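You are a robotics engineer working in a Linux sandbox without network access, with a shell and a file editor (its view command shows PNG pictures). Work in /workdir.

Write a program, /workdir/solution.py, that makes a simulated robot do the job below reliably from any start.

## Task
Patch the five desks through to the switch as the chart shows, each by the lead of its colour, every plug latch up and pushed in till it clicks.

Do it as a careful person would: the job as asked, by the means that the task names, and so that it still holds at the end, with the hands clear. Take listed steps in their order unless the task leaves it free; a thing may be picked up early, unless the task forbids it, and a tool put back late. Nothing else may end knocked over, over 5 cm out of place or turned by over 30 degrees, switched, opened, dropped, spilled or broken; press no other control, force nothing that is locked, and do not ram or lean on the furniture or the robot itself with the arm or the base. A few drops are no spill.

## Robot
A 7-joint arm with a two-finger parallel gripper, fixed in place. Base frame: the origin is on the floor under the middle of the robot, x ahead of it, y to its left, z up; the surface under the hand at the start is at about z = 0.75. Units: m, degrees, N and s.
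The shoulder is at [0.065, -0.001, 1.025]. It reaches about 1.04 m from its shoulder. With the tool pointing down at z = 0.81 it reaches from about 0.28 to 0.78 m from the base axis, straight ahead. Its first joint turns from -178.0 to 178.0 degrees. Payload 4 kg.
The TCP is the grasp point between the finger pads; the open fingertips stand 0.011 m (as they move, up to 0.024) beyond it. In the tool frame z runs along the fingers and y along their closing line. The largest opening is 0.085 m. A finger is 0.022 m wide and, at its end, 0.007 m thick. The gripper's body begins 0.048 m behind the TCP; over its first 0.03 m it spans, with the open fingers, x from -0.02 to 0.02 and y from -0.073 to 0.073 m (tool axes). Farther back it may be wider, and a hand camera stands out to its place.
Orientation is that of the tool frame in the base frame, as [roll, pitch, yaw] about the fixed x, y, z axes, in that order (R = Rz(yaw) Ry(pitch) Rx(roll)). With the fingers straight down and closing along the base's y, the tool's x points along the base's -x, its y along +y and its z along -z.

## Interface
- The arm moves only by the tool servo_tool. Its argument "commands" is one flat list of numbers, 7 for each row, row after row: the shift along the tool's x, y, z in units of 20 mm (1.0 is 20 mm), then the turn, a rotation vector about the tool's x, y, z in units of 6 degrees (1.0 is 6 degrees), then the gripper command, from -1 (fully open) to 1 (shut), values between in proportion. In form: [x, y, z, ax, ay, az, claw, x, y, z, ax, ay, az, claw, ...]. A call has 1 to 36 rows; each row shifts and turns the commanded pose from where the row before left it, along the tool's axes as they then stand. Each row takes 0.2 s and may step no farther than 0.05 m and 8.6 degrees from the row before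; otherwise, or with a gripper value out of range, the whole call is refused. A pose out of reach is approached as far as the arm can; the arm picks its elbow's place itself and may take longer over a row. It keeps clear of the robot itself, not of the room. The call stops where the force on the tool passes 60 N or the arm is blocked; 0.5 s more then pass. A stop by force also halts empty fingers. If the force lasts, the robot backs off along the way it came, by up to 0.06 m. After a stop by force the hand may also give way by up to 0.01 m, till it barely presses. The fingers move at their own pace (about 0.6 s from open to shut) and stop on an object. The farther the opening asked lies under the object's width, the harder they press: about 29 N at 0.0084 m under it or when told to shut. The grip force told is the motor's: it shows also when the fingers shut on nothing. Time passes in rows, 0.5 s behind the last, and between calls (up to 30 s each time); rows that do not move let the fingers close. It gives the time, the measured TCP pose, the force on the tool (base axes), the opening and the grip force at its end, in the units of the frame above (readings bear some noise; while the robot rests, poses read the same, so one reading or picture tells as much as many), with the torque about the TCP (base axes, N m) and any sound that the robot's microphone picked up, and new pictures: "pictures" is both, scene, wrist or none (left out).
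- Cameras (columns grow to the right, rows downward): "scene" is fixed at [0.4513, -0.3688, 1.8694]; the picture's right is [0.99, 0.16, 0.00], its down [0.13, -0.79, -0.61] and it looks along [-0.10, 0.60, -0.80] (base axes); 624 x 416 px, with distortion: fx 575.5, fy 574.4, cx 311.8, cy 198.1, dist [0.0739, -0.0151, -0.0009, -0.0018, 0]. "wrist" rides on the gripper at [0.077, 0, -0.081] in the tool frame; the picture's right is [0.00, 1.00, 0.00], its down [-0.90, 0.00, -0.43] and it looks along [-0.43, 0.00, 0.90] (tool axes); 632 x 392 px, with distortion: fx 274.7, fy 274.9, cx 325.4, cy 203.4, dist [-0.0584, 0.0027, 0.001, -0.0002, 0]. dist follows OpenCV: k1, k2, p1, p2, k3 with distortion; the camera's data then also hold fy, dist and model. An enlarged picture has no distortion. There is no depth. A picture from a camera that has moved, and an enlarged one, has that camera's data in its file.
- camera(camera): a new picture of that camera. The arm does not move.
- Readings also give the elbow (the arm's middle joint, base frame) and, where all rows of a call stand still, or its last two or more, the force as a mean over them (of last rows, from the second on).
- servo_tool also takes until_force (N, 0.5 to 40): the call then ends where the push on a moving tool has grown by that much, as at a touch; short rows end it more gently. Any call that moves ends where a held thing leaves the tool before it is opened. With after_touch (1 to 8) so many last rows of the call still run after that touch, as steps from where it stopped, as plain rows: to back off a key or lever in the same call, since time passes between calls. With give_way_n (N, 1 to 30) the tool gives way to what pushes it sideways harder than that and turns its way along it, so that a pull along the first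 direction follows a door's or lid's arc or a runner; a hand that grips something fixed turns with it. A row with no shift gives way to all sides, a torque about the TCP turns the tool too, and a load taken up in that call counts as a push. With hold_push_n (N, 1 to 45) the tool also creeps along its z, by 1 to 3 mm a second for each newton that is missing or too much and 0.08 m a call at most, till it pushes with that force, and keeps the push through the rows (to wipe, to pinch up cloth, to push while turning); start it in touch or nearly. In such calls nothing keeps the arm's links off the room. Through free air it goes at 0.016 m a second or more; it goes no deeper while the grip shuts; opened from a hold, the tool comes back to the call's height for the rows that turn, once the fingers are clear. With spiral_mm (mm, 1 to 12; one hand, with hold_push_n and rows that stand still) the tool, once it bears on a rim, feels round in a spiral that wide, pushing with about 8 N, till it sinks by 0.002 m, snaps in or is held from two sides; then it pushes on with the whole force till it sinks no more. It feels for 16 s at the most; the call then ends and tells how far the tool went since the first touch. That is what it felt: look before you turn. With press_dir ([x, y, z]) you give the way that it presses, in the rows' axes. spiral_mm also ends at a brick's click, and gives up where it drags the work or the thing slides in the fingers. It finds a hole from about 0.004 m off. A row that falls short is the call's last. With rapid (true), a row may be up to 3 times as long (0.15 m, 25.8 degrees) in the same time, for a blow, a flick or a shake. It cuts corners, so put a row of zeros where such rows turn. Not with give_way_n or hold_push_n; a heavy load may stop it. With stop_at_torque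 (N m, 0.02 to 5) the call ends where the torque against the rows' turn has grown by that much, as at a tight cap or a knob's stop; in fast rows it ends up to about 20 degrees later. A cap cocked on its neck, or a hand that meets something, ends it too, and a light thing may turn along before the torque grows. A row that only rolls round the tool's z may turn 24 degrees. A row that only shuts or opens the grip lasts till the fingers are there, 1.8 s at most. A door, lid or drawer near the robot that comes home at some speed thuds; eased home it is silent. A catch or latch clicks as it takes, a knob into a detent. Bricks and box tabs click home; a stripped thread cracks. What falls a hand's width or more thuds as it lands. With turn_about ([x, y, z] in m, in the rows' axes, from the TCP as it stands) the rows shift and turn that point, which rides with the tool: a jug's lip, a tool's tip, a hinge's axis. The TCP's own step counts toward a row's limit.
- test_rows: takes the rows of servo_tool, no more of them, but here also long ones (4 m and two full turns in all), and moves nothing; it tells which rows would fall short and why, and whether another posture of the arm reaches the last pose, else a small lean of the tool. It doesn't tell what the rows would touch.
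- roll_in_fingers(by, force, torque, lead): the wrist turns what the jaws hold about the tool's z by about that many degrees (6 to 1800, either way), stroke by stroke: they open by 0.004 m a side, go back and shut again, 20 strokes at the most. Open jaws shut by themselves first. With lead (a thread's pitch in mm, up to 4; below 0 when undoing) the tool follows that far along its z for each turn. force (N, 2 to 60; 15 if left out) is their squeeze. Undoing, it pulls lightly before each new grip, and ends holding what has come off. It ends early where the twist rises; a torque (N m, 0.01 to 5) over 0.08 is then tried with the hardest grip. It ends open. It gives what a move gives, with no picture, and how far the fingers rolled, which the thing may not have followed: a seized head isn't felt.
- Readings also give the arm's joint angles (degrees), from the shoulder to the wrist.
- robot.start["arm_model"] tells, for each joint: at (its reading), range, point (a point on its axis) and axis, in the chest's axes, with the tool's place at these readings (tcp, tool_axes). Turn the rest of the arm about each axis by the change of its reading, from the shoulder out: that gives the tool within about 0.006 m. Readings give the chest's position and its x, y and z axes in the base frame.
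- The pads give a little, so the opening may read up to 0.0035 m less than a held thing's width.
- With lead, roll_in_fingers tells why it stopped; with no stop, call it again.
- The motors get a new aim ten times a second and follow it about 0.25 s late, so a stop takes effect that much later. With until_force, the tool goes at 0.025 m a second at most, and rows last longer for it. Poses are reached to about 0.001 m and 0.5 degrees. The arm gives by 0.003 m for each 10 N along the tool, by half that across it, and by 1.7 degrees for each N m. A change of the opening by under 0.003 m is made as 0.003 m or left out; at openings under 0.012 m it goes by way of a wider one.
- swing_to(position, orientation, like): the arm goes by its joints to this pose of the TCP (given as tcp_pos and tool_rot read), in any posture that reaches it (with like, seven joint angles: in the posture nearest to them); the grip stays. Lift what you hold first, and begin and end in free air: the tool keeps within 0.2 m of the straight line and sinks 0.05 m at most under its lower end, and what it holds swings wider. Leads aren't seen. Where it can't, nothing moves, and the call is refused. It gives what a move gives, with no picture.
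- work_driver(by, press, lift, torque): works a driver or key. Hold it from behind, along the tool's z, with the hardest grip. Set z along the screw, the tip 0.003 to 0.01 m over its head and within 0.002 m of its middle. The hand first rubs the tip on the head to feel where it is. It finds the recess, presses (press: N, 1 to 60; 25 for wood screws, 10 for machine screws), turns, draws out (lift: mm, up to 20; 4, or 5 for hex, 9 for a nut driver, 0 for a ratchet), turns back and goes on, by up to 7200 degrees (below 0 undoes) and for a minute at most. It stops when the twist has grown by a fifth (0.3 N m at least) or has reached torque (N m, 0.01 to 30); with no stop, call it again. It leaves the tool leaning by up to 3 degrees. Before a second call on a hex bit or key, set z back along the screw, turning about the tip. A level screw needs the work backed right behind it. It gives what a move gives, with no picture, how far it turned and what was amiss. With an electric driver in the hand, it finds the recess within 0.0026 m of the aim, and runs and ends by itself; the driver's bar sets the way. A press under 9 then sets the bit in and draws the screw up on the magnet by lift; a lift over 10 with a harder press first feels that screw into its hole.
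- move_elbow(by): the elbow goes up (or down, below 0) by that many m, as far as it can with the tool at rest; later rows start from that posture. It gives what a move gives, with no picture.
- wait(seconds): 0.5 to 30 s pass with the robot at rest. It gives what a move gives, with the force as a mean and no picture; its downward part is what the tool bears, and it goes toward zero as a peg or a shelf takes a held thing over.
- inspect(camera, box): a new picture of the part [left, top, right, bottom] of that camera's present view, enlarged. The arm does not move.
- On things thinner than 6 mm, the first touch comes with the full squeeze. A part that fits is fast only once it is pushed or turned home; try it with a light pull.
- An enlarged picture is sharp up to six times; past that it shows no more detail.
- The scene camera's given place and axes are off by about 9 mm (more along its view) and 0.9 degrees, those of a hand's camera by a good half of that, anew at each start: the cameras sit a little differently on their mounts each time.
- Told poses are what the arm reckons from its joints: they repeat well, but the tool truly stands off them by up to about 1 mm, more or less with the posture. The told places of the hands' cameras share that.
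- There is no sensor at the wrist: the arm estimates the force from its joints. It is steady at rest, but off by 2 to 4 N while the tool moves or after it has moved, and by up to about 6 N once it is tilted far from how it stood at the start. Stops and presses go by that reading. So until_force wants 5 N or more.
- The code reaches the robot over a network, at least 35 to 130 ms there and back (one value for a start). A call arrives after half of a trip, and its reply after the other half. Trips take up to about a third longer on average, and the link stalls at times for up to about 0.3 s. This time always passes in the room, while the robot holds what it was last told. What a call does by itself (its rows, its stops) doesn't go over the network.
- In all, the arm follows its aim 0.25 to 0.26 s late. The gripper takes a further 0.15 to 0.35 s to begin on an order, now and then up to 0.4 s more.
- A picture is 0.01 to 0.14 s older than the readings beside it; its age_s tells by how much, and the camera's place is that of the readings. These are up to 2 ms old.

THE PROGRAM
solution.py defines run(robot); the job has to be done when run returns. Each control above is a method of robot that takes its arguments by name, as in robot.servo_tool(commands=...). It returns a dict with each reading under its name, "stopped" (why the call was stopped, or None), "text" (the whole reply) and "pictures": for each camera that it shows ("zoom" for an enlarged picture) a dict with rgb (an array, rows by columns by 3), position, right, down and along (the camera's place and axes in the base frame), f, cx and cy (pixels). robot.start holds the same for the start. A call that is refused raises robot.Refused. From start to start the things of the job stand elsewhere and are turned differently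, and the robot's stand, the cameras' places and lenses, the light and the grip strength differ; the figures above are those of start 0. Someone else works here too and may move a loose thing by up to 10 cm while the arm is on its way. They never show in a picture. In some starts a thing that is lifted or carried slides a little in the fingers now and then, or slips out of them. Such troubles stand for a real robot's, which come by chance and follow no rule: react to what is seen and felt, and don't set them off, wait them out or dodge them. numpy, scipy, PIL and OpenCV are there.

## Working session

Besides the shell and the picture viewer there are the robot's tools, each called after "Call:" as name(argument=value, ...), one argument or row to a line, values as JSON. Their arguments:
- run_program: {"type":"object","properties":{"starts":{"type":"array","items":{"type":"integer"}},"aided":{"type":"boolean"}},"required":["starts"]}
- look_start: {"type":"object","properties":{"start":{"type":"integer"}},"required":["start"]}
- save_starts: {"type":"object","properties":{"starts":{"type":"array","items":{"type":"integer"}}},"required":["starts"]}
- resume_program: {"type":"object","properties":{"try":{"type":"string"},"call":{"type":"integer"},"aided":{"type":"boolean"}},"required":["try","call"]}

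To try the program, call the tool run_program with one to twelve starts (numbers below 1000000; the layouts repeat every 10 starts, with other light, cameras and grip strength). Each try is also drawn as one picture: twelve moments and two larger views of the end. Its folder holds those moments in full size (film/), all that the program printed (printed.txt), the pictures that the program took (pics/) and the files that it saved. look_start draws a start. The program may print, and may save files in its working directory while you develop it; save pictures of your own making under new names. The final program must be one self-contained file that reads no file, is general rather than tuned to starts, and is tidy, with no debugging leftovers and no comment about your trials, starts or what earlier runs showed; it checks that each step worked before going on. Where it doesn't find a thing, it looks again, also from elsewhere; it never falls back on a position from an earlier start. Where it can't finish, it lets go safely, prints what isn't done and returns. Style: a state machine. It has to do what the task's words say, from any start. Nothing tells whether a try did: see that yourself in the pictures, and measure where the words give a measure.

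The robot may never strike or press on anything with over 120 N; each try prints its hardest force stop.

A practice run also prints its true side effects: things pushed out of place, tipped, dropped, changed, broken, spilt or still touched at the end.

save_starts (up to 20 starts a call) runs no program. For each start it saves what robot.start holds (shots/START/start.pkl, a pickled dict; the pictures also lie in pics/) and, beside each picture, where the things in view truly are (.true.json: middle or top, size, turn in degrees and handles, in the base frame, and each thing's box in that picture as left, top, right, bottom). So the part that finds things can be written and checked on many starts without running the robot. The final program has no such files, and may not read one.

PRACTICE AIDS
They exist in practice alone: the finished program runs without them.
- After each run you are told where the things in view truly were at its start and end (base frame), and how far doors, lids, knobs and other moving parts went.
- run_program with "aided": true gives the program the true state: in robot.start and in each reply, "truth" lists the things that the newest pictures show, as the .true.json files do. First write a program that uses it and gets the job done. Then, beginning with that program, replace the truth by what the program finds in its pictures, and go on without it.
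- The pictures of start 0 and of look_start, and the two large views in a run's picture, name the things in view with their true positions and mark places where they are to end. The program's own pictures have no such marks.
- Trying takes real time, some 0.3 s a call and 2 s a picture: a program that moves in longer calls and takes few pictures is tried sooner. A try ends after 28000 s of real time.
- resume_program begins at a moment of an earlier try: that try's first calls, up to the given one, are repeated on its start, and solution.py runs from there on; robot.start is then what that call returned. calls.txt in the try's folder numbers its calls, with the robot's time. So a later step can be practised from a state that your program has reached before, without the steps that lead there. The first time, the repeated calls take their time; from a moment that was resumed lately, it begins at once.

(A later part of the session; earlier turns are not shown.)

```bash
cd /workdir && cat src/c_cam.py src/d_box.py
```

```text
class View:
    """An undistorted picture with its camera; `mount` corrects the camera's told place."""

    def __init__(self, picture, mount):
        self.picture = picture
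        self.rgb = np.asarray(picture["rgb"], np.float32)
        told = np.column_stack([picture["right"], picture["down"], picture["along"]])
        self.told = np.array(picture["position"], float), told
        self.f, self.centre = picture["f"], np.array([picture["cx"], picture["cy"]])
        self.remount(mount)

    def remount(self, mount):
        pos, axes = self.told
        self.pos, self.axes = pos + axes @ mount[:3], axes @ Rotation.from_rotvec(mount[3:]).as_matrix()

    def project(self, points):
        local = (np.asarray(points) - self.pos) @ self.axes
        return self.centre + self.f * local[..., :2] / np.maximum(local[..., 2:], 1e-3)

    def shows(self, points, margin=0):
        pixels = self.project(points)
        return ((pixels >= margin) & (pixels <= np.array(self.rgb.shape[1::-1]) - 1 - margin)).all(-1)

    def rays(self, pixels):
        flat = (np.asarray(pixels, float) - self.centre) / self.f
        return np.concatenate([flat, np.ones_like(flat[..., :1])], -1) @ self.axes.T

    def on_level(self, pixels, z):
        rays = self.rays(pixels)
        return self.pos + rays * (z - self.pos[2]) / np.minimum(rays[..., 2:], -1e-3)

    def sample(self, points, image=None):
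        """The picture's values at a grid of points; zero where they lie outside it."""
        pixels = self.project(points).astype(np.float32)
        return cv2.remap(self.rgb if image is None else image, pixels[..., 0], pixels[..., 1], cv2.INTER_LINEAR)


def grid(origin, across, xs, down, ys):
    return origin + np.asarray(xs)[None, :, None] * across + np.asarray(ys)[:, None, None] * down


class Eye:
    """The wrist camera."""

    def __init__(self, robot, arm):
        self.robot, self.arm = robot, arm
        self.mount = np.zeros(6)
        first = robot.start["pictures"]["wrist"]
        told = View(first, self.mount)
        self.offset, self.turn = arm.axes.T @ (told.pos - arm.pos), arm.axes.T @ told.axes
        self.f, self.centre, self.k1 = told.f, told.centre, first.get("dist", [0])[0]
        self.size = np.array(told.rgb.shape[1::-1])

    def shoot(self, points=None, margin=6):
        """A picture, enlarged to just hold the points."""
        corner, span = np.zeros(2), self.size
        if points is not None:
            pos, axes = self.arm.pos + self.arm.axes @ self.offset, self.arm.axes @ self.turn
            local = (np.reshape(points, (-1, 3)) - pos) @ axes - self.mount[:3]
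            local = local @ Rotation.from_rotvec(self.mount[3:]).as_matrix()
            flat = np.clip(local[:, :2] / np.maximum(local[:, 2:], 1e-3), -1.4, 1.4)
            pixels = self.centre + self.f * flat * (1 + self.k1 * (flat ** 2).sum(1, keepdims=True))
            low, high = pixels.min(0) - margin, pixels.max(0) + margin
            span = self.size * np.clip(((high - low) / self.size).max(), 1 / 6, 1)
            corner = np.clip((low + high - span) / 2, 0, self.size - span)
        reply = self.robot.inspect(camera="wrist", box=[int(v) for v in (*corner, *(corner + span))])
        return View(reply["pictures"]["zoom"], self.mount)

    def face(self, point, heading, lean, distance, slant=15.0):
        """Stands the camera `distance` from the point, seeing it `slant` degrees ahead of the fingers' line."""
        sight = tool_axes(heading, lean + slant)[:, 2]
        return self.arm.travel(point - sight * distance - tool_axes(heading, lean) @ self.offset, heading, lean)


def edge_between(profiles, steps):
    """Where each profile falls most steeply."""
    fall = -np.diff(profiles, axis=-1)
    weight = np.clip(fall - 0.4 * fall.max(-1, keepdims=True), 0, None) ** 2 + 1e-12
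    return (weight * (steps[1:] + steps[:-1]) / 2).sum(-1) / weight.sum(-1)


def sharpen_quad(grey, quad):
    """Moves the sides of a bright quadrilateral onto its edges, finer than a pixel."""
    along, steps, sides = np.linspace(0.18, 0.82, 15), np.linspace(-2.5, 2.5, 21), []
    for a, b in zip(quad, np.roll(quad, -1, 0)):
        out = unit([b[1] - a[1], a[0] - b[0]])
        out *= np.sign(out @ (a - quad.mean(0)))
        at = grid(a, out, steps, b - a, along)
        shift = edge_between(ndimage.map_coordinates(grey, [at[..., 1], at[..., 0]], order=1, mode="nearest"), steps)
        slope, first = np.polyfit(along, shift, 1)
        sides.append(np.cross([*(a + first * out), 1], [*(b + (first + slope) * out), 1]))
    corners = np.cross(np.roll(sides, 1, 0), sides)
    return corners[:, :2] / corners[:, 2:]


def bright_quads(view):
    """Bright four-sided patches on a darker ground, such as labels and jack frames."""
    grey = cv2.GaussianBlur(view.rgb.mean(2), (0, 0), 0.7)
    found = []
    for level in np.geomspace(16, 220, 20):
        outlines, tree = cv2.findContours((grey > level).astype(np.uint8), cv2.RETR_CCOMP, cv2.CHAIN_APPROX_SIMPLE)
        for k, outline in enumerate(outlines):
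            area = cv2.contourArea(outline)
            if tree[0][k][3] >= 0 or not 80 < area < 30000:
                continue
            hull = cv2.convexHull(outline)
            if len(hull) < 4 or area < 0.8 * cv2.contourArea(hull):
                continue
            quad = cv2.approxPolyN(hull, 4).reshape(-1, 2).astype(np.float32)
            if len(quad) != 4 or cv2.contourArea(hull) < 0.88 * cv2.contourArea(quad):
                continue
            if quad.min() < 3 or (quad.max(0) > np.array(grey.shape[::-1]) - 4).any():
                continue
            if np.linalg.norm(quad - np.roll(quad, 1, 0), axis=1).min() < 5:
                continue
            if not any(np.abs(quad[:, None] - old).max(2).min(1).max() < 3 for old in found):
                found.append(sharpen_quad(grey, sharpen_quad(grey, quad.astype(float))))
    return found


@dataclass(eq=False)
class Box:
    """A row of jacks.  `foot` is the middle of its front's lower edge; plugs go in along `heading`."""
    foot: np.ndarray
    heading: float
    names: list = field(default_factory=list)

    @property
    def axes(self):
        return level_axes(self.heading)

    def port(self, index, height=JACK_HEIGHT, back=0.0):
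        return self.foot + self.axes @ [back, ((PORTS - 1) / 2 - index) * PITCH, height]

    def marks(self):
        """The corners of its jack frames and labels."""
        ahead, left, _ = self.axes.T
        frames = [rectangle(self.port(i, FRAME_HEIGHT), left * FRAME_SIZE[0] / 2, UP * FRAME_SIZE[1] / 2)
                  for i in range(PORTS)]
        labels = [rectangle(self.port(i, BOX_HEIGHT, LABEL_BACK), left * LABEL_SIZE[0] / 2, ahead * LABEL_SIZE[1] / 2)
                  for i in range(PORTS)]
        return np.array(frames + labels)

    def corners(self):
        ahead, left, _ = self.axes.T
        base = rectangle(self.foot + ahead * BOX_DEPTH / 2, ahead * BOX_DEPTH / 2, left * BOX_WIDTH / 2)
        return np.vstack([base, base + UP * BOX_HEIGHT])

    def distance(self, points):
        """From its outline, seen from above; below zero inside."""
        local = (np.asarray(points) - self.foot) @ self.axes
        return np.maximum(np.abs(local[..., 0] - BOX_DEPTH / 2) - BOX_DEPTH / 2, np.abs(local[..., 1]) - BOX_WIDTH / 2)


def find_boxes(view):
    """Rows of six labels at the height of a box's lid."""
    spots = []
    for quad in bright_quads(view):
        corners = view.on_level(quad, TABLE_Z + BOX_HEIGHT)
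        sides = np.sort(np.linalg.norm(corners - np.roll(corners, 1, 0), axis=1))
        fits = np.abs(sides / np.repeat(LABEL_SIZE[::-1], 2) - 1).max() < 0.25
        if fits and all(np.linalg.norm(corners.mean(0) - s) > 10 * MM for s in spots):
            spots.append(corners.mean(0))
    boxes = []
    for a in spots:
        for b in spots:
            if abs(np.linalg.norm(b - a) / (PITCH * (PORTS - 1)) - 1) > 0.08 or np.cross(b - a, a)[2] < 0:
                continue
            gaps = np.linalg.norm(np.linspace(a, b, PORTS)[:, None] - np.array(spots), axis=2).min(1)
            if (gaps < 5 * MM).sum() >= PORTS - 1:
                heading = bearing(b - a) + 90
                boxes.append(Box((a + b) / 2 - level_axes(heading) @ [LABEL_BACK, 0, BOX_HEIGHT], heading))
    return boxes


def calibrate(views, boxes, mount):
    """Fits the camera's mount and the boxes' places to the frames and labels in the views.
    Returns the mount, the boxes, the marks seen on each box and the typical miss in pixels."""
    def unpack(x):
        return [Box(np.array([*x[7 + 3 * k:9 + 3 * k], x[6]]), math.degrees(x[9 + 3 * k])) for k in range(len(boxes))]

    def predict(x):
        marks = np.concatenate([box.marks() for box in unpack(x)])
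        for view, _ in views:
            view.remount(x[:6])
        return [view.project(marks) for view, _ in views]

    def match(x, tolerance):
        pairs = []
        for k, ((view, quads), marks) in enumerate(zip(views, predict(x))):
            if not quads:
                continue
            seen = np.array([np.roll(q, r, 0) for quad in quads for q in (quad, quad[::-1]) for r in range(4)])
            for j, mark in enumerate(marks):
                size = np.linalg.norm(mark[0] - mark[2])
                shift = (seen - mark).mean(1, keepdims=True)
                shape = np.abs(seen - mark - shift).max((1, 2)) / size
                miss = np.linalg.norm(shift[:, 0], axis=1) / size + shape + 10 * (shape > 0.07)
                if miss.min() < tolerance:
                    pairs.append((k, j, seen[miss.argmin()]))
        return pairs

    def misses(x, pairs):
        marks = predict(x)
        return np.concatenate([(marks[k][j] - quad).ravel() for k, j, quad in pairs] + [np.zeros(0)])

    def residuals(x, pairs):
        return np.concatenate([misses(x, pairs) / 3, x[:3] / (8 * MM), x[3:6] / 0.015, [(x[6] - TABLE_Z) / MM]])

    x = np.array([*mount, boxes[0].foot[2]] + [v for b in boxes for v in (*b.foot[:2], math.radians(b.heading))])
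    for tolerance in (0.5, 0.3, 0.15):
        pairs = match(x, tolerance)
        x = least_squares(residuals, x, args=(pairs,), loss="soft_l1", x_scale=MM, max_nfev=25).x
    counts = Counter(j // (2 * PORTS) for _, j, _ in pairs)
    miss = np.median(np.abs(misses(x, pairs))) if pairs else math.inf
    return x[:6], unpack(x), [counts[k] for k in range(len(boxes))], miss
```

```bash
cd /workdir && cat src/f_plug.py
```

```text
BARE, HIDDEN = -1, -2
LINK = 4 * MM
GLARE = 0.09 * MM


class Palette:
    """Tells the leads apart by the hues that the chart gives them."""

    def __init__(self, white, hues):
        self.white, self.hues = white, np.array(hues)

    def classify(self, view):
        """For each pixel the lead that it shows, or BARE."""
        hue, saturation, chroma = colour_of(cv2.GaussianBlur(view.rgb, (0, 0), 0.7), self.white)
        off = np.abs(wrap(hue[..., None] - self.hues))
        lead = off.argmin(2)
        # Green is the palest lead, and shadows tend to blue.
        least = np.where(np.abs(self.hues - 140) < 40, 0.2, 0.3)[lead]
        vivid = (off.min(2) < 30) & (saturation > least) & (chroma > 0.07)
        leads = np.full(lead.shape, BARE, np.int16)
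        for k in range(len(self.hues)):
            own = np.where(vivid & (lead == k), chroma, 0)
            leads[own > 0.48 * cv2.dilate(own, np.ones((7, 7)))] = k
        return leads


def paint_hull(image, pixels, value):
    hull = cv2.convexHull(np.clip(pixels, -5000, 5000).round().astype(np.int32))
    cv2.fillConvexPoly(image, hull, value)


def block(middle, axes, low, high):
    """The eight corners of a cuboid that is given in local coordinates."""
    return middle + np.array([[x, y, z] for x in (low[0], high[0]) for y in (low[1], high[1])
                              for z in (low[2], high[2])]) @ axes.T


def patch(xs, ys):
    """A level grid of points, given in millimetres."""
    return np.array([[x, y, 0] for x in xs for y in ys]) * MM


@dataclass(eq=False)
class Plug:
    lead: int
    pos: np.ndarray
    axes: np.ndarray
    score: float = 0.0
    cable: np.ndarray = None

    @property
    def heading(self):
        return bearing(self.axes[:, 0])

    def at(self, x, y=0.0, z=0.0):
        return self.pos + self.axes @ [x, y, z]

    def hull(self, margin=0.0):
        return block(self.pos, self.axes, np.array([TAIL, -BOOT[1], -BOOT[2]]) - margin,
                     np.array([NOSE[0], BOOT[1], BOOT[2]]) + margin)


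class Plan:
    """The table from above: which lead lies where."""

    def __init__(self, views, palette, boxes, seated, middle, axes, reach, cell):
        self.boxes, self.seated, self.table = boxes, seated, boxes[0].foot[2]
        self.middle, self.axes, self.cell = np.append(middle[:2], self.table + 7 * MM), axes, cell
        xs, ys = (np.arange(-r, r, cell) for r in reach)
        self.corner = np.array([xs[0], ys[0]])
        points = grid(self.middle, axes[:, 0], xs, axes[:, 1], ys)
        self.leads = np.full(points.shape[:2], HIDDEN, np.int16)
        for view in views:
            leads = palette.classify(view)
            for solid in [box.corners() for box in boxes] + [plug.hull(1.5 * MM) for plug in seated]:
                paint_hull(leads, view.project(solid), HIDDEN)
            pixels = view.project(points).astype(np.float32)
            seen = cv2.remap(leads, pixels[..., 0], pixels[..., 1], cv2.INTER_NEAREST, borderValue=HIDDEN)
            self.leads = np.where(self.leads == HIDDEN, seen, self.leads)
        behind = (points - boxes[0].foot) @ boxes[0].axes[:, 0] > BOX_DEPTH
        self.leads[behind] = HIDDEN

    def cells(self, points):
        return ((np.asarray(points) - self.middle) @ self.axes[:, :2] - self.corner) / self.cell

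    def lookup(self, points, image=None):
        image = self.leads if image is None else image
        column, row = np.moveaxis(np.round(self.cells(points)).astype(int), -1, 0)
        return image[np.clip(row, 0, image.shape[0] - 1), np.clip(column, 0, image.shape[1] - 1)]

    def search(self, lead):
        """The plugs of one lead: a coloured boot, its tail behind, and no colour beside or ahead."""
        own = cv2.GaussianBlur(np.float32(self.leads == lead), (0, 0), 0.9 * MM / self.cell)
        maybe = own + 0.5 * cv2.GaussianBlur(np.float32((self.leads != lead) & (self.leads >= 0)), (0, 0), 0.9 * MM / self.cell)
        size, stride = round(11 * MM / self.cell), round(1.5 * MM / self.cell)
        likely = (cv2.blur(maybe, (size, size)) > 0.62) & (cv2.blur(own, (2 * size, 2 * size)) > 0.2)
        spots = (np.argwhere(likely[::stride, ::stride])[:, ::-1] * stride * self.cell + self.corner) @ self.axes[:, :2].T + self.middle
        if not len(spots):
            return []
        parts = [(patch(range(-10, 11, 4), (-5.5, -2, 2, 5.5)), maybe, 1.0),
                 (patch(range(-30, -13, 3), (-1, 1)), maybe, 0.4),
                 (patch((15.5, 19, 23, 27), (-4, 0, 4)), own, -0.5),
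                 (patch((-9, -3, 3, 9), (-10, 10)), own, -0.5),
                 (patch((-19, -23), (-6.5, 6.5)), own, -0.3)]
        headings = np.arange(0, 360, 5)
        scores = np.array([sum(weight * self.lookup(spots[:, None] + points @ level_axes(heading).T, image).mean(1)
                               for points, image, weight in parts) for heading in headings]) / 1.4
        plugs = []
        while scores.max() > 0.58:
            turn, spot = np.unravel_index(scores.argmax(), scores.shape)
            plugs.append(Plug(lead, spots[spot] - UP * MM, level_axes(headings[turn]), scores.max()))
            local = (spots - spots[spot]) @ plugs[-1].axes
            scores[:, (np.abs(local[:, 0]) < 24 * MM) & (np.abs(local[:, 1]) < 10 * MM)] = 0
        return plugs

    def trace(self, lead, start, heading=None):
        """The course of a cable from a point on it, followed under others, as far as it shows."""
        blur = 1.5 * MM / self.cell
        own, filled = (cv2.GaussianBlur(np.float32(mask), (0, 0), blur) for mask in (self.leads == lead, self.leads != BARE))
        gain = 1.3 * np.clip(2 * own - 0.6, 0, 1) + 1.1 * filled - 1.3
        turns = np.radians([-26, -14, -6, 0, 6, 14, 26])
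        if heading is None:
            paths, angles = np.tile(start, (18, 1, 1)), np.radians(np.arange(0, 360, 20))
        else:
            paths = (start + np.outer(np.arange(-3, 4) * MM, level_axes(heading)[:, 1]))[:, None]
            angles = np.full(len(paths), math.radians(heading))
        scores, best_score, best = np.zeros(len(paths)), 0, paths[3]
        for n in range(round(1.08 * CABLE_LENGTH / LINK)):
            parent = np.repeat(np.arange(len(paths)), len(turns))
            turn = np.tile(turns, len(paths))
            angles = angles[parent] + turn
            ends = paths[parent, -1] + LINK * np.column_stack([np.cos(angles), np.sin(angles), 0 * angles])
            scores = scores[parent] + self.lookup(ends, gain) - 3 * turn ** 2
            order = np.argsort(-scores)
            kinds = np.column_stack([ends[order, :2] / (2 * MM), angles[order] / 0.2]).round()
            keep = order[np.sort(np.unique(kinds, axis=0, return_index=True)[1])[:120]]
            paths = np.concatenate([paths[parent[keep]], ends[keep, None]], 1)
            angles, scores = angles[keep], scores[keep]
            if scores[0] > best_score:
                best_score, best = scores[0], paths[0]
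            if n > 12:
                column, row = self.cells(paths[0, -12]).round().astype(int)
                spent = gain[max(row - 3, 0):max(row + 4, 0), max(column - 3, 0):max(column + 4, 0)]
                spent[:] = np.minimum(spent, -0.2)
        return best

    def loose_plugs(self, lead):
        """The free ends of a lead, each with the course of its cable.  An end that doesn't look
        like a plug, as under other cables, has the score zero."""
        def end_of(course):
            way = unit(course[-6] - course[-11])
            near = [p for p in plugs if np.linalg.norm(p.pos[:2] - course[-2, :2]) < 25 * MM and p.axes[:, 0] @ way > 0.5
                    and np.linalg.norm(course[-20:] - p.at(TAIL), axis=1).min() < 6 * MM]
            plug = near[0] if near else Plug(lead, np.append(course[-3, :2], self.table + BOOT[2]), level_axes(bearing(way)))
            tail = np.linalg.norm(course[-20:] - plug.at(TAIL), axis=1)[::-1].argmin()
            return Plug(lead, plug.pos, plug.axes, plug.score, course[::-1][tail:])

        plugs = self.search(lead)
        seated = [plug for plug in self.seated if plug.lead == lead]
        starts = [(plug.at(TAIL), plug.heading + 180) for plug in seated or plugs[:3]]
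        parts, count = ndimage.label(self.leads == lead)
        if count:
            windows = ndimage.find_objects(parts)
            longest = max(range(count), key=lambda k: sum(side.stop - side.start for side in windows[k]))
            cells = np.argwhere(parts == longest + 1)[:, ::-1]
            starts.append((self.middle + self.axes[:, :2] @ (self.corner + cells[len(cells) // 2] * self.cell), None))
        course = []
        for start, heading in starts:
            found = self.trace(lead, start, heading)
            if len(found) > 12 and not (seated and heading is not None):
                found = np.vstack([found[:-8:-1], self.trace(lead, found[-8], bearing(found[-11] - found[-7]))])
            course = max(course, found, key=len)
            if len(course) * LINK > 0.85 * CABLE_LENGTH:
                break
        ends = [end_of(course), end_of(course[::-1])] if len(course) > 24 else []
        if seated and ends:
            ends = [max(ends, key=lambda end: np.linalg.norm(end.pos - seated[0].pos))]
        for plug in plugs:
            doubtful = [end for end in ends if end.score == 0]
            if plug.score > 0.85 and all(np.linalg.norm(plug.pos - end.pos) > 10 * MM for end in ends):
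                if doubtful:
                    ends.remove(doubtful[0])
                plug.cable = self.trace(lead, plug.at(TAIL), plug.heading + 180)
                ends.append(plug)
        return ends[:2 - len(seated)]


def boot_shapes():
    """Points on the skin of the boot, of its tail and of the first bit of cable: three convex parts."""
    radius = 1.5 * MM
    ball = np.array([unit(np.array(v) - 1.0) for v in np.ndindex(3, 3, 3) if v != (1, 1, 1)]) * radius
    boot = (block(np.zeros(3), np.eye(3), radius - BOOT, BOOT - radius)[:, None] + ball).reshape(-1, 3)
    turn = np.linspace(0, 2 * np.pi, 16, endpoint=False)

    def ring(x, r):
        return np.column_stack([np.full(16, x), r * np.cos(turn), r * np.sin(turn)])

    return [boot, np.vstack([ring(-BOOT[0], 4.8 * MM), ring(TAIL, 3.2 * MM)]),
            np.vstack([ring(TAIL, 2.3 * MM), ring(TAIL - 12 * MM, 2.3 * MM)])]


BOOT_SHAPES = boot_shapes()


def outside(pixels, shape):
    """How far the pixels lie outside the convex hull of the shape; below zero inside."""
    hull = shape[cv2.convexHull(shape.astype(np.float32), returnPoints=False)[:, 0]]
    edge = np.roll(hull, -1, 0) - hull
    normal = edge[:, ::-1] * [1, -1] / np.linalg.norm(edge, axis=1, keepdims=True)
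    return (pixels @ normal.T - (hull * normal).sum(1)).max(1)


def fit_plug(view, leads, guess, spread, reach=2.5 * MM, nose=None):
    """Fits the plug's outline to that of its colour in the picture.  `spread` is how far the guess
    may be off (three shifts, three turns, in its own axes); `nose` may give the pixels of the upper
    corners of its tip.  The score is the share of the boot's outline that the picture bears out."""
    def posed(x):
        return Plug(guess.lead, guess.at(*x[:3]), guess.axes @ Rotation.from_rotvec(x[3:6]).as_matrix())

    def distances(x, pixels):
        plug = posed(x)
        return np.min([outside(pixels, view.project(plug.pos + s @ plug.axes.T)) for s in BOOT_SHAPES], 0) * pixel + x[6]

    def residuals(x, pixels, limit):
        misses = np.tanh(distances(x, pixels) / limit) * limit / (0.2 * MM) * math.sqrt(pixel / (8 * MM))
        parts = [misses, x[:6] / spread, [x[6] / (0.3 * MM)]]
        if nose is not None:
            tip = view.project([posed(x).at(NOSE[0], side * (NOSE[1] + GLARE), NOSE[2]) for side in (1, -1)])
            parts.append((tip - nose).ravel() * pixel / (0.07 * MM))
        return np.concatenate(parts)

    own = np.uint8(leads == guess.lead)
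    outlines, _ = cv2.findContours(cv2.morphologyEx(own, cv2.MORPH_CLOSE, np.ones((3, 3))), cv2.RETR_LIST, cv2.CHAIN_APPROX_NONE)
    if not outlines:
        return Plug(guess.lead, guess.pos, guess.axes)
    rim = np.concatenate(outlines)[:, 0]
    foreign = cv2.dilate(np.uint8((leads >= 0) & (leads != guess.lead)), np.ones((5, 5)))
    rim = rim[(foreign[rim[:, 1], rim[:, 0]] == 0) & (rim > 0).all(1) & (rim < np.array(own.shape[::-1]) - 1).all(1)].astype(float)
    pixel = (guess.pos - view.pos) @ view.axes[:, 2] / view.f
    x = np.zeros(7)
    for limit in (reach, reach / 2, 0.6 * MM):
        near = rim[np.abs(distances(x, rim)) < 1.5 * limit]
        x = least_squares(residuals, x, args=(near, limit), x_scale=[MM, MM, MM, 0.05, 0.05, 0.05, MM], max_nfev=12).x
    plug = posed(x)
    outline = cv2.convexHull(view.project(plug.pos + BOOT_SHAPES[0] @ plug.axes.T).astype(np.float32))
    on_boot = np.abs(outside(rim, outline[:, 0].astype(float)) * pixel + x[6]) < 0.5 * MM
    plug.score = on_boot.sum() / cv2.arcLength(outline, True)
    return plug


def latch_notch(view, leads, plug):
    """How deep the grey latch reaches into the boot's colour, seen from above."""
    xs, ys = np.arange(6, 16, 0.1) * MM, np.array([-4.5, -4, -3.5, -1, 0, 1, 3.5, 4, 4.5]) * MM
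    own = view.sample(grid(plug.at(0, 0, BOOT[2]), plug.axes[:, 0], xs, plug.axes[:, 1], ys), np.float32(leads == plug.lead))
    front = np.array([xs[np.nonzero(row > 0.5)[0][-1]] if row.max() > 0.5 else xs[0] for row in own])
    left, middle, right = np.median(front.reshape(3, 3), 1)
    return min(left, right) - middle


def nose_corners(view, plug):
    """The upper corners of the nose's tip in the picture, where it stands out against a dark box."""
    grey = view.rgb.mean(2)
    top, (ahead, left, _) = plug.at(0, 0, NOSE[2]), plug.axes.T
    steps, inside = np.arange(-3.5, 3.5, 0.05) * MM, np.arange(-4.5, 4.6, 0.5) * MM
    profile = view.sample(grid(top, ahead, NOSE[0] + steps, left, inside), grey).mean(0)
    if profile[:20].mean() < 1.4 * profile.min():
        return None
    tip = NOSE[0] + edge_between(ndimage.gaussian_filter1d(profile, 2), steps)
    steps, inside = np.arange(-1.2, 1.2, 0.03) * MM, tip - np.arange(1, 4, 0.25) * MM
    corners = []
    for side in (left, -left):
        profile = view.sample(grid(top, side, NOSE[1] + steps, ahead, inside), grey).mean(0)
        corners.append(top + ahead * tip + side * (NOSE[1] + edge_between(ndimage.gaussian_filter1d(profile, 2), steps)))
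    return view.project(corners)


def locate_jack(view, box, index):
    """The middle of the jack's opening in this picture, or None if it isn't there to be seen."""
    def pattern(y, z):
        frame = (np.abs(y) < FRAME_SIZE[0] / 2) & (np.abs(z + JACK_HEIGHT - FRAME_HEIGHT) < FRAME_SIZE[1] / 2)
        opening = (np.abs(y) < 6.55 * MM) & (np.abs(z) < 4.55 * MM)
        notch = (np.abs(y) < 2.85 * MM) & (np.abs(z - 6.6 * MM) < 1.3 * MM)
        return cv2.GaussianBlur(np.float32(frame & ~opening & ~notch), (0, 0), 1.5)

    cell, play = 0.1 * MM, 40
    ys, zs = np.arange(-75 - play, 76 + play) * cell, np.arange(-20 - play, 119 + play) * cell
    seen = view.sample(grid(box.port(index), box.axes[:, 1], ys, UP, zs), np.log(view.rgb.mean(2) + 8))
    likeness = cv2.matchTemplate(seen, pattern(*np.meshgrid(ys[play:-play], zs[play:-play])), cv2.TM_CCOEFF_NORMED)
    _, best, _, (column, row) = cv2.minMaxLoc(likeness)
    return box.port(index) + (box.axes[:, 1] * (column - play) + UP * (row - play)) * cell if best > 0.6 else None
```

```bash
cd /workdir && cat src/g_grasp.py
```

```text
@dataclass
class Grasp:
    """The tool's pose with the open fingertips on the table.  They come down `run_up` behind it
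    and slide forward, which sweeps other cables off the plug."""
    pos: np.ndarray
    axes: np.ndarray
    heading: float
    gap: float
    run_up: float = 0.0

    @property
    def landing(self):
        return self.pos - level_axes(self.heading)[:, 0] * self.run_up


def grasp_at(plan, point, heading, gap, roll=0.0, run_up=0.0):
    axes = Rotation.from_rotvec(level_axes(heading)[:, 0] * math.radians(roll)).as_matrix() @ tool_axes(heading)
    tips = np.append(point[:2], plan.table + (gap / 2 + 7 * MM) * abs(axes[2, 1]))
    return Grasp(tips - axes[:, 2] * TIP, axes, heading, gap, run_up)


def hand_is_clear(plan, pos, axes, gap, margin=2 * MM):
    """Whether the hand can come straight down to this pose past the boxes and the seated plugs."""
    heights = np.arange(0, 80, 3) * MM
    out, half = gap / 2 + np.interp(heights, *HAND.T), np.where(heights < 37 * MM, 11 * MM, 14 * MM)
    points = pos + np.vstack([np.column_stack([x * half, y * out, TIP - heights])
                              for x in (-1, 0, 1) for y in (-1, -0.5, 0, 0.5, 1)]) @ axes.T
    low = points[points[:, 2] < plan.table + BOX_HEIGHT + margin]
    if any((box.distance(low) < margin).any() for box in plan.boxes):
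        return False
    for plug in plan.seated:
        x, y, z = ((low - plug.pos) @ plug.axes).T
        if ((x > TAIL - 8 * MM) & (np.abs(y) < BOOT[1] + margin) & (z < BOOT[2] + margin)).any():
            return False
    return True


def can_face(point, heading):
    """Whether the wrist turns that far."""
    return abs(wrap(heading - bearing(point - SHOULDER))) < 152


def clutter(plan, plugs):
    """The plan's obstacles: 1 for a cable, 4 for a plug."""
    image = np.float32(plan.leads >= 0)
    for plug in plugs:
        paint_hull(image, plan.cells(plug.hull()), 4)
    return image


def under_fingers(plan, image, grasp, start, end):
    """The image under the fingertips while they slide from `start` to `end`, behind the grasp."""
    out = np.arange(-1, 10, 1.5) + grasp.gap / 2 / MM
    points = patch(np.arange(-start / MM - 12, 12.1 - end / MM, 2), [*out, *-out])
    return plan.lookup(grasp.pos + grasp.axes[:, 2] * TIP + points @ level_axes(grasp.heading).T, image)


def is_covered(plan, plug):
    leads = plan.lookup(plug.pos + patch(range(-20, 31), (-3, 0, 3)) @ plug.axes.T)
    return ((leads >= 0) & (leads != plug.lead)).sum() > 5


def plan_grasp(plan, plug, others):
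    """The plainest way to take the plug by its boot with the camera behind it, or None."""
    if not can_face(plug.pos, plug.heading):
        return None
    image = clutter(plan, others)
    paint_hull(image, plan.cells(plug.hull(1.5 * MM)), 0)
    covered = is_covered(plan, plug)
    best_cost, best = math.inf, None
    for roll, gap, back, run_up in product((0, 8, -8, 14, -14, 20, -20), (22, 19), (2, 7, 11), range(0, 49, 6)):
        cost = abs(roll) / 10 + (22 - gap) / 4 + back / 6 + run_up / 15 + (run_up > 0)
        if cost >= best_cost:
            continue
        grasp = grasp_at(plan, plug.at(-back * MM), plug.heading, gap * MM, roll, run_up * MM)
        landing = under_fingers(plan, image, grasp, grasp.run_up, grasp.run_up)
        if landing.mean() > 0.01:
            if covered or run_up or roll or landing.max() > 1:
                continue
            cost += 2
        if under_fingers(plan, image, grasp, grasp.run_up, 0).max() > 1:
            cost += 3
        if cost < best_cost and all(hand_is_clear(plan, pos, grasp.axes, grasp.gap) for pos in (grasp.pos, grasp.landing)):
            best_cost, best = cost, grasp
    return best


def crowding(plan, image, pos, heading):
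    """How poor a place this is for a plug that is to be picked up."""
    room = min(box.distance(pos) for box in plan.boxes)
    ahead, left, _ = (pos - (plan.boxes[0].foot + plan.boxes[1].foot) / 2) @ plan.boxes[0].axes
    near = plan.lookup(pos + patch(range(-36, 37, 3), range(-27, 28, 3)) @ level_axes(heading).T, image).mean()
    wide = plan.lookup(pos + patch(range(-54, 55, 6), range(-48, 49, 6)) @ level_axes(heading).T, image).mean()
    astray = max(0, 75 * MM - room) + max(0, ahead + 60 * MM) + 3 * max(0, -ahead - 0.27) + 3 * max(0, abs(left) - 0.36)
    return 30 * near + 15 * wide + astray / (15 * MM) + 3 * (not can_face(pos, heading - 15) or not can_face(pos, heading + 15))


def plan_tow(plan, plug, others, skip=0):
    """A grasp on the plug's cable and a path for it that trails the plug into the open: points
    and headings of the hand.  None if the cable has no free stretch."""
    image = clutter(plan, others)
    around = np.where(plan.leads == plug.lead, 0, image)
    for other in others:
        paint_hull(around, plan.cells(other.hull()), 4)
    anchors = [seated.pos for seated in plan.seated if seated.lead == plug.lead]
    face, ahead = plan.boxes[0].foot, plan.boxes[0].axes[:, 0]
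    best_cost, best = math.inf, None
    for k in range(3 + skip, len(plug.cable) - 12, 2):
        if k * LINK / (60 * MM) > best_cost:
            break
        spot, heading = plug.cable[k], bearing(plug.cable[k - 2] - plug.cable[k + 2])
        grasp = grasp_at(plan, spot, heading if can_face(spot, heading) else heading + 180, 17 * MM)
        if (under_fingers(plan, image, grasp, 2 * MM, -2 * MM).mean() > 0.01 or (spot - face) @ ahead < -0.29
                or not hand_is_clear(plan, grasp.pos, grasp.axes, grasp.gap, 4 * MM)):
            continue
        rod = plug.pos[:2] - spot[:2]
        for angle in range(-100, 101, 20):
            way, hand, trailer, path = level_axes(heading + 180 + angle)[:, 0], grasp.pos, plug.pos[:2], []
            for n in range(1, 16):
                hand = hand + way * 10 * MM
                trailer = hand[:2] + unit(trailer - hand[:2]) * np.linalg.norm(rod)
                turn = wrap(bearing(trailer - hand[:2]) - bearing(rod))
                slack = [CABLE_LENGTH - k * LINK - 60 * MM - np.linalg.norm(hand - anchor) for anchor in anchors]
                if (min(slack, default=1) < 0 or (hand - face) @ ahead < -0.29 or not can_face(hand, grasp.heading + turn)
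                        or not hand_is_clear(plan, hand, tool_axes(grasp.heading + turn), CABLE_WIDTH, 4 * MM)):
                    break
                path.append((hand, grasp.heading + turn))
                cost = (k * LINK / (60 * MM) + n / 12 + abs(angle) / 150
                        + crowding(plan, around, np.append(trailer, plug.pos[2]), plug.heading + turn))
                if n >= 4 and cost < best_cost:
                    best_cost, best = cost, (grasp, list(path))
    return best
```

```bash
cd /workdir && cat src/h_job.py
```

```text
class State(Enum):
    SURVEY = auto()
    CALIBRATE = auto()
    READ = auto()
    CHOOSE = auto()
    INSPECT = auto()
    GRIP = auto()
    CARRY = auto()
    ALIGN = auto()
    ENTER = auto()
    PUSH = auto()
    RELEASE = auto()
    TOW = auto()
    REGRIP = auto()
    SET_DOWN = auto()
    CHECK = auto()
    RETIRE = auto()
    DONE = auto()


@dataclass(eq=False)
class Socket:
    """A jack that the chart wants filled."""
    lead: int
    box: Box
    index: int
    name: str
    filled: bool = False

    def seat(self, depth=SEATED):
        return Plug(self.lead, self.box.port(self.index, back=depth - NOSE[0]), self.box.axes)


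HOVER, STANDOFF, OPEN = 100 * MM, 19 * MM, 22 * MM
MAX_ROUNDS = 30


class Job:
    def __init__(self, robot):
        self.robot = robot
        self.arm = Arm(robot)
        self.eye = Eye(robot, self.arm)
        self.boxes, self.views, self.sockets = [], [], []
        self.rounds = 0
        self.rank, self.setbacks, self.wedged = {}, Counter(), set()

    def run(self):
        state = State.SURVEY
        while state is not State.DONE:
            state = self.step(state)

    def step(self, state):
        return getattr(self, state.name.lower())()

    @property
    def table(self):
        return self.boxes[0].foot[2]

    @property
    def heading(self):
        return self.boxes[0].heading

    def spot(self, ahead, left=0.0, up=0.0):
        """A point, from the table's top between the fronts of the two boxes."""
        return (self.boxes[0].foot + self.boxes[1].foot) / 2 + self.boxes[0].axes @ [ahead, left, up]

    def above(self, point, height=HOVER):
        return np.append(point[:2], self.table + height)

    def seated(self):
        return [socket.seat() for socket in self.sockets if socket.filled]

    def survey(self):
        self.arm.open_to(OPEN)
        self.arm.flip_wrist()
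        start = bearing(self.arm.pos - SHOULDER)
        for azimuth in sorted(range(-45, 106, 30), key=lambda a: abs(a - start)):
            self.eye.face(SHOULDER * [1, 1, 0] + level_axes(azimuth) @ [0.6, 0, TABLE_Z + BOX_HEIGHT], azimuth, 15, 0.38)
            for box in find_boxes(self.eye.shoot()):
                if all(np.linalg.norm(box.foot - other.foot) > 0.1 for other in self.boxes):
                    self.boxes.append(box)
            if len(self.boxes) == 2:
                self.boxes.sort(key=lambda box: -bearing(box.foot))
                return State.CALIBRATE
        return State.RETIRE

    def calibrate(self):
        for k, turn, lean, distance, slant in [(0, 0, 25, 0.27, 15), (0, 80, 0, 0.28, 12), (0, -65, 5, 0.30, 12),
                                               (1, -90, 0, 0.28, 12), (1, 0, 30, 0.27, 15), (1, 60, 5, 0.30, 12)]:
            box = self.boxes[k]
            self.eye.face(box.foot + UP * 45 * MM, box.heading + turn, lean, distance, slant)
            view = self.eye.shoot(box.marks(), 20)
            self.views.append((view, bright_quads(view)))
            self.eye.mount, self.boxes, counts, miss = calibrate(self.views, self.boxes, self.eye.mount)
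        self.say("calibrated", self.eye.mount, counts, miss)
        return State.READ

    def read(self):
        views = [view for view, _ in self.views]
        for box in self.boxes:
            box.names = read_labels(views, box)
        self.arm.travel(self.spot(-0.165, 0, 0.35), self.heading)
        white = table_colour(self.eye.shoot(), self.boxes)
        middle = self.spot(0.17, 0, 0.14)
        self.eye.face(middle, self.heading, 50, 0.42, 15)
        ahead, left, _ = self.boxes[0].axes.T
        rows = read_chart(self.eye.shoot(rectangle(middle, left * 0.2, ahead * 0.06 + UP * 0.12)), white, self.boxes)
        self.say("chart", [(a, round(b), c) for a, b, c in rows])
        self.palette = Palette(white, [hue for _, hue, _ in rows])
        for lead, (desk, hue, port) in enumerate(rows):
            for name in (desk, port):
                box = next(b for b in self.boxes if name in b.names)
                self.sockets.append(Socket(lead, box, box.names.index(name), f"{colour_name(hue)} lead in {name}"))
        return State.CHOOSE

    def overview(self):
        self.arm.rise_to(self.table + 0.13)
        self.arm.travel(self.spot(-0.165, 0, 0.35), self.heading)
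        if abs(self.arm.joints[2]) > 70:
            self.arm.raise_elbow()
        ahead, left, _ = self.boxes[0].axes.T
        views = [self.eye.shoot(rectangle(self.spot(-0.15, side * 0.12), left * 0.14, ahead * 0.16)) for side in (1, -1)]
        views.append(self.eye.shoot())
        return Plan(views, self.palette, self.boxes, self.seated(), self.spot(-0.15), self.boxes[0].axes, (0.24, 0.5), MM)

    def choose(self):
        """Lead by lead, those nearest the boxes first, as seated plugs would roof them over."""
        self.rounds += 1
        empty = [socket for socket in self.sockets if not socket.filled]
        if not empty or self.rounds > MAX_ROUNDS:
            return State.CHECK
        self.plan = self.overview()
        loose = [plug for lead in {socket.lead for socket in empty} for plug in self.plan.loose_plugs(lead)]
        if not loose:
            return State.CHOOSE
        for plug in loose:
            room = min(box.distance(plug.pos) for box in self.boxes)
            self.rank[plug.lead] = min(room, self.rank.get(plug.lead, math.inf))
        lead = min({plug.lead for plug in loose},
                   key=lambda k: (self.setbacks[k] // 4, -sum(p.lead == k for p in self.plan.seated), self.rank[k]))
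        plugs = [plug for plug in loose if plug.lead == lead]
        sockets = sorted((socket for socket in empty if socket.lead == lead), key=lambda s: -bearing(s.box.foot))
        # The left plug of a pair goes to the left box, so that the lead isn't crossed; the jack
        # that is nearer to the cable comes first, as that leaves the other plug where it lies.
        across = sum(plug.axes[:, 1] for plug in plugs)
        pairs = zip(sorted(plugs, key=lambda p: -p.pos @ across), sockets) if len(plugs) == 2 else product(plugs, sockets)
        self.plug, self.socket = min(pairs, key=lambda pair: np.linalg.norm(pair[0].cable.mean(0) - pair[1].seat().pos))
        self.others = [plug for plug in loose if plug is not self.plug]
        for plug, socket in product(plugs, sockets):
            if np.linalg.norm((plug.pos - socket.seat().pos)[:2]) < 16 * MM and plug.axes[:, 0] @ socket.box.axes[:, 0] > 0.95:
                self.plug, self.socket = plug, socket
                return State.REGRIP
        if self.plug.score == 0 or lead in self.wedged or not can_face(self.plug.pos, self.plug.heading):
            return State.TOW
        return State.INSPECT

    def setback(self, state, wedged=False):
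        self.setbacks[self.plug.lead] += 1
        if wedged:
            self.wedged.add(self.plug.lead)
        return state

    def inspect(self):
        """A close look from straight above, and the choice of a grasp."""
        plug = self.plug
        self.arm.travel(self.above(plug.at(45 * MM), HOVER + 15 * MM), plug.heading)
        view = self.eye.shoot(rectangle(plug.at(-15 * MM), plug.axes[:, 0] * 50 * MM, plug.axes[:, 1] * 50 * MM))
        near = Plan([view], self.palette, self.boxes, self.seated(), plug.pos, plug.axes, (80 * MM, 60 * MM), 0.5 * MM)
        found = [p for p in near.search(plug.lead) if np.linalg.norm(p.pos - plug.pos) < 9 * MM and p.axes[:, 0] @ plug.axes[:, 0] > 0.9]
        if not found:
            return self.setback(State.CHOOSE, wedged=plug.score < 0.85)
        leads = self.palette.classify(view)
        self.plug = fit_plug(view, leads, found[0], np.array([3 * MM, 3 * MM, 1 * MM, 0.02, 0.03, 0.1]))
        self.plug.cable = plug.cable
        self.grasp = plan_grasp(near, self.plug, self.others)
        self.covered = is_covered(near, self.plug)
        self.say("near", self.plug, "notch", latch_notch(view, leads, self.plug), "covered", self.covered, self.grasp)
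        return State.GRIP if self.grasp and self.plug.score > 0.3 else State.TOW

    def come_down(self, grasp):
        """Lowers the open fingers till they touch.  Returns how far that is above the table."""
        arm = self.arm
        arm.open_to(grasp.gap)
        if arm.line(self.above(grasp.landing), grasp.axes, rest=0) and arm.line(grasp.landing + UP * 40 * MM, step=20 * MM):
            if not arm.touch(-UP * 45 * MM, 7):
                return math.inf
        return arm.pos[2] - grasp.pos[2]

    def grip(self):
        arm, plug, grasp = self.arm, self.plug, self.grasp
        height = self.come_down(grasp)
        self.say("touched", height, arm.pos - grasp.landing)
        if height > 6.5 * MM:
            return self.setback(State.CHOOSE, wedged=True)
        arm.line(grasp.pos + UP * (height + 0.8 * MM), step=6 * MM, until_force=10)
        arm.open_to(0)
        if arm.gap > 2 * BOOT[1] + 2 * MM and height < 3 * MM:
            arm.open_to(grasp.gap)
            arm.line(arm.aim + UP * 4.7 * MM)
            arm.open_to(0)
        self.say("shut", arm.gap, arm.pos - grasp.pos)
        if abs(arm.gap - 2 * BOOT[1]) > 1.2 * MM:
            arm.open_to(grasp.gap)
            return self.setback(State.CHOOSE, wedged=arm.gap > 5 * MM)
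        roll = abs(arm.axes[2, 1])
        local = arm.axes.T @ (self.above(plug.pos, BOOT[2] + roll * 5 * MM) - arm.pos)
        self.held = local * [1, 0, 1], tool_axes(0).T
        if self.covered or grasp.run_up:
            back = arm.aim - plug.axes[:, 0] * 45 * MM + UP * 6 * MM
            if hand_is_clear(self.plan, back, arm.aim_axes, arm.gap):
                arm.line(back, step=10 * MM, rest=0)
        return State.CARRY

    def in_hand(self):
        return Plug(self.plug.lead, self.arm.pos + self.arm.axes @ self.held[0], self.arm.axes @ self.held[1])

    def holds_plug(self):
        return abs(self.arm.gap - 2 * BOOT[1]) < 3 * MM

    def pose_at(self, depth):
        """The tool's pose that has the held plug square to the jack, its tip that deep in it."""
        box = self.socket.box
        axes = box.axes @ self.held[1].T
        return self.jack + box.axes[:, 0] * (depth - NOSE[0]) - axes @ self.held[0], axes

    def carry(self):
        arm, box = self.arm, self.socket.box
        self.jack = box.port(self.socket.index)
        pos, axes = self.pose_at(-STANDOFF)
        if (arm.rise_to(self.table + HOVER, step=0.015) and arm.travel(self.above(pos), box.heading, step=0.02, spin=6)
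                and arm.line(pos, axes, step=0.015, rest=2)):
            self.misses = 0
            return State.ALIGN
        return self.setback(State.SET_DOWN)

    def align(self):
        """Measures the plug in the fingers and the jack in one picture."""
        arm, box = self.arm, self.socket.box
        guess = self.in_hand()
        frame = rectangle(self.jack, box.axes[:, 1] * 13 * MM, UP * 15 * MM)
        view = self.eye.shoot(np.vstack([guess.hull(4 * MM), frame]))
        leads = self.palette.classify(view)
        plug = fit_plug(view, leads, guess, np.array([6 * MM, 1 * MM, 3 * MM, 0.01, 0.2, 0.01]), reach=6 * MM)
        nose = nose_corners(view, plug)
        plug = fit_plug(view, leads, plug, np.array([2 * MM, 1 * MM, 1 * MM, 0.005, 0.08, 0.005]), nose=nose)
        jack = locate_jack(view, box, self.socket.index)
        self.say("align", plug, (plug.pos - guess.pos) @ guess.axes / MM, nose is not None, jack is not None and (jack - self.jack) @ box.axes / MM, latch_notch(view, leads, plug))
        if plug.score < 0.25 or not self.holds_plug():
            return self.setback(State.SET_DOWN)
        pitch = Rotation.from_matrix(tool_axes(0) @ arm.axes.T @ plug.axes).as_rotvec()[1]
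        self.held = arm.axes.T @ (plug.pos - arm.pos), tool_axes(0).T @ Rotation.from_rotvec([0, pitch, 0]).as_matrix()
        self.sight = arm.axes.T @ unit(plug.at(NOSE[0]) - view.pos)
        if jack is not None:
            self.jack = jack
        if abs(pitch) > 0.3 or not hand_is_clear(self.plan, *self.pose_at(SEATED - 6 * MM), arm.gap, 0):
            return self.setback(State.SET_DOWN)
        return State.ENTER

    def depth(self):
        return (self.in_hand().at(NOSE[0]) - self.jack) @ self.socket.box.axes[:, 0]

    def enter(self):
        """Brings the nose into the jack's mouth."""
        arm, ahead = self.arm, self.socket.box.axes[:, 0]
        arm.heard = ""
        arm.line(*self.pose_at(-5 * MM), step=6 * MM)
        arm.touch(ahead * (SEATED + 6 * MM))
        self.say("met", self.depth())
        if not self.holds_plug():
            return self.setback(State.SET_DOWN)
        if self.depth() > 3 * MM:
            return State.PUSH
        self.misses += 1
        if self.misses > 1:
            arm.press(ahead, 15, 10, spiral_mm=4)
            self.say("spiral", self.depth())
            if self.depth() > 3 * MM:
                return State.PUSH
        else:
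            # The picture gave the nose's line of sight; the touch tells how far along it the nose is.
            self.held = self.held[0] - self.sight * self.depth() / (arm.axes @ self.sight @ ahead), self.held[1]
            if abs(self.depth()) < 10 * MM:
                arm.line(arm.aim - ahead * 5 * MM, rest=0)
                return State.ENTER
        arm.line(*self.pose_at(-STANDOFF), step=8 * MM, rest=2)
        return State.ALIGN if self.misses < 4 else self.setback(State.SET_DOWN)

    def push(self):
        arm, ahead = self.arm, self.socket.box.axes[:, 0]
        for force in (17, 24, 30):
            if "snap" not in arm.heard:
                arm.press(ahead, force, 9)
                self.say("pressed", force, self.depth(), arm.force @ self.socket.box.axes)
        return State.RELEASE

    def look_at_seat(self, socket):
        """The plug in that jack, if one of the right colour is there."""
        seat = socket.seat(SEATED - 2 * MM)
        view = self.eye.shoot(seat.hull(12 * MM))
        plug = fit_plug(view, self.palette.classify(view), seat, np.array([6 * MM, 1.5 * MM, 0.3 * MM, 0.02, 0.03, 0.05]), reach=5 * MM)
        self.say("seat", plug, (plug.pos - socket.seat().pos) @ seat.axes / MM)
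        return plug if plug.score > 0.3 else None

    def release(self):
        arm, socket = self.arm, self.socket
        clicked = "snap" in arm.heard
        arm.open_to(OPEN)
        arm.line(arm.aim - socket.box.axes[:, 0] * 3 * MM + UP * 5 * MM, rest=0)
        arm.line(self.above(arm.aim, HOVER + 15 * MM), tool_axes(socket.box.heading), rest=0)
        arm.line(self.above(socket.seat().at(45 * MM), HOVER + 15 * MM), rest=2)
        plug = self.look_at_seat(socket)
        socket.filled = clicked and (plug is None or (plug.pos - socket.seat().pos) @ socket.box.axes[:, 0] > -3 * MM)
        return State.CHOOSE if socket.filled else self.setback(State.CHOOSE)

    def regrip(self):
        """Takes hold of a plug that sits in its jack without having clicked."""
        arm, socket = self.arm, self.socket
        arm.travel(self.above(socket.seat().at(45 * MM), HOVER + 15 * MM), socket.box.heading)
        plug = self.look_at_seat(socket)
        if plug is None:
            return State.INSPECT
        pos = plug.at(-4 * MM) + UP * (TIP - BOOT[2] + 1 * MM)
        arm.open_to(OPEN)
        arm.line(self.above(pos), rest=0)
        if arm.line(pos, step=10 * MM, until_force=8):
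            arm.open_to(0)
        if not self.holds_plug():
            arm.open_to(OPEN)
            return self.setback(State.TOW)
        self.held = arm.axes.T @ (plug.pos - arm.pos), tool_axes(0).T
        self.jack, arm.heard = socket.box.port(socket.index), ""
        return State.PUSH

    def tow(self):
        """Draws a plug that the fingers can't get at into the open by its cable."""
        arm = self.arm
        self.wedged.discard(self.plug.lead)
        tow = plan_tow(self.plan, self.plug, self.others, skip=self.setbacks[self.plug.lead] // 3)
        self.say("tow", tow and (tow[0], len(tow[1]), tow[1][-1]))
        if tow is None:
            self.setbacks[self.plug.lead] += 3
            return self.setback(State.CHOOSE)
        grasp, path = tow
        arm.rise_to(self.table + HOVER)
        arm.travel(self.above(grasp.pos), grasp.heading)
        height = self.come_down(grasp)
        self.say("touched", height)
        if height < 5 * MM:
            arm.line(arm.aim + UP * 0.6 * MM, rest=0)
            arm.open_to(0)
            self.say("shut", arm.gap)
            if abs(arm.gap - CABLE_WIDTH) < 2 * MM:
                lift = UP * 18 * MM
                arm.line(arm.aim + lift, step=10 * MM, rest=0)
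                arm.follow([(pos + lift, tool_axes(heading)) for pos, heading in path], until_force=9)
                arm.touch(-1.3 * lift)
            arm.open_to(grasp.gap)
        return self.setback(State.CHOOSE)

    def set_down(self):
        """Lays the held plug on a free bit of table."""
        arm = self.arm
        if arm.gap > 3 * MM:
            image = np.where(self.plan.leads == self.plug.lead, 0, clutter(self.plan, self.others))
            here = self.above(arm.aim, BOOT[2])
            places = [here + shift for shift in patch(range(-140, 1, 14), range(-98, 99, 14)) @ self.boxes[0].axes.T]
            pos, heading = min(product(places, arm.heading + np.array([0, -30, 30])),
                               key=lambda p: crowding(self.plan, image, *p) + np.linalg.norm(p[0] - here) / 0.12)
            arm.rise_to(self.table + HOVER - 20 * MM)
            arm.travel(self.above(pos, HOVER - 20 * MM), heading, step=0.02, spin=6)
            arm.touch(-UP * (HOVER - 15 * MM - TIP))
        arm.open_to(OPEN)
        return State.CHOOSE

    def check(self):
        return State.RETIRE

    def retire(self):
        self.overview()
        for socket in self.sockets:
            if not socket.filled:
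                print("Not done:", socket.name)
        return State.DONE

    def say(self, *what):
        pass


def run(robot):
    Job(robot).run()
```

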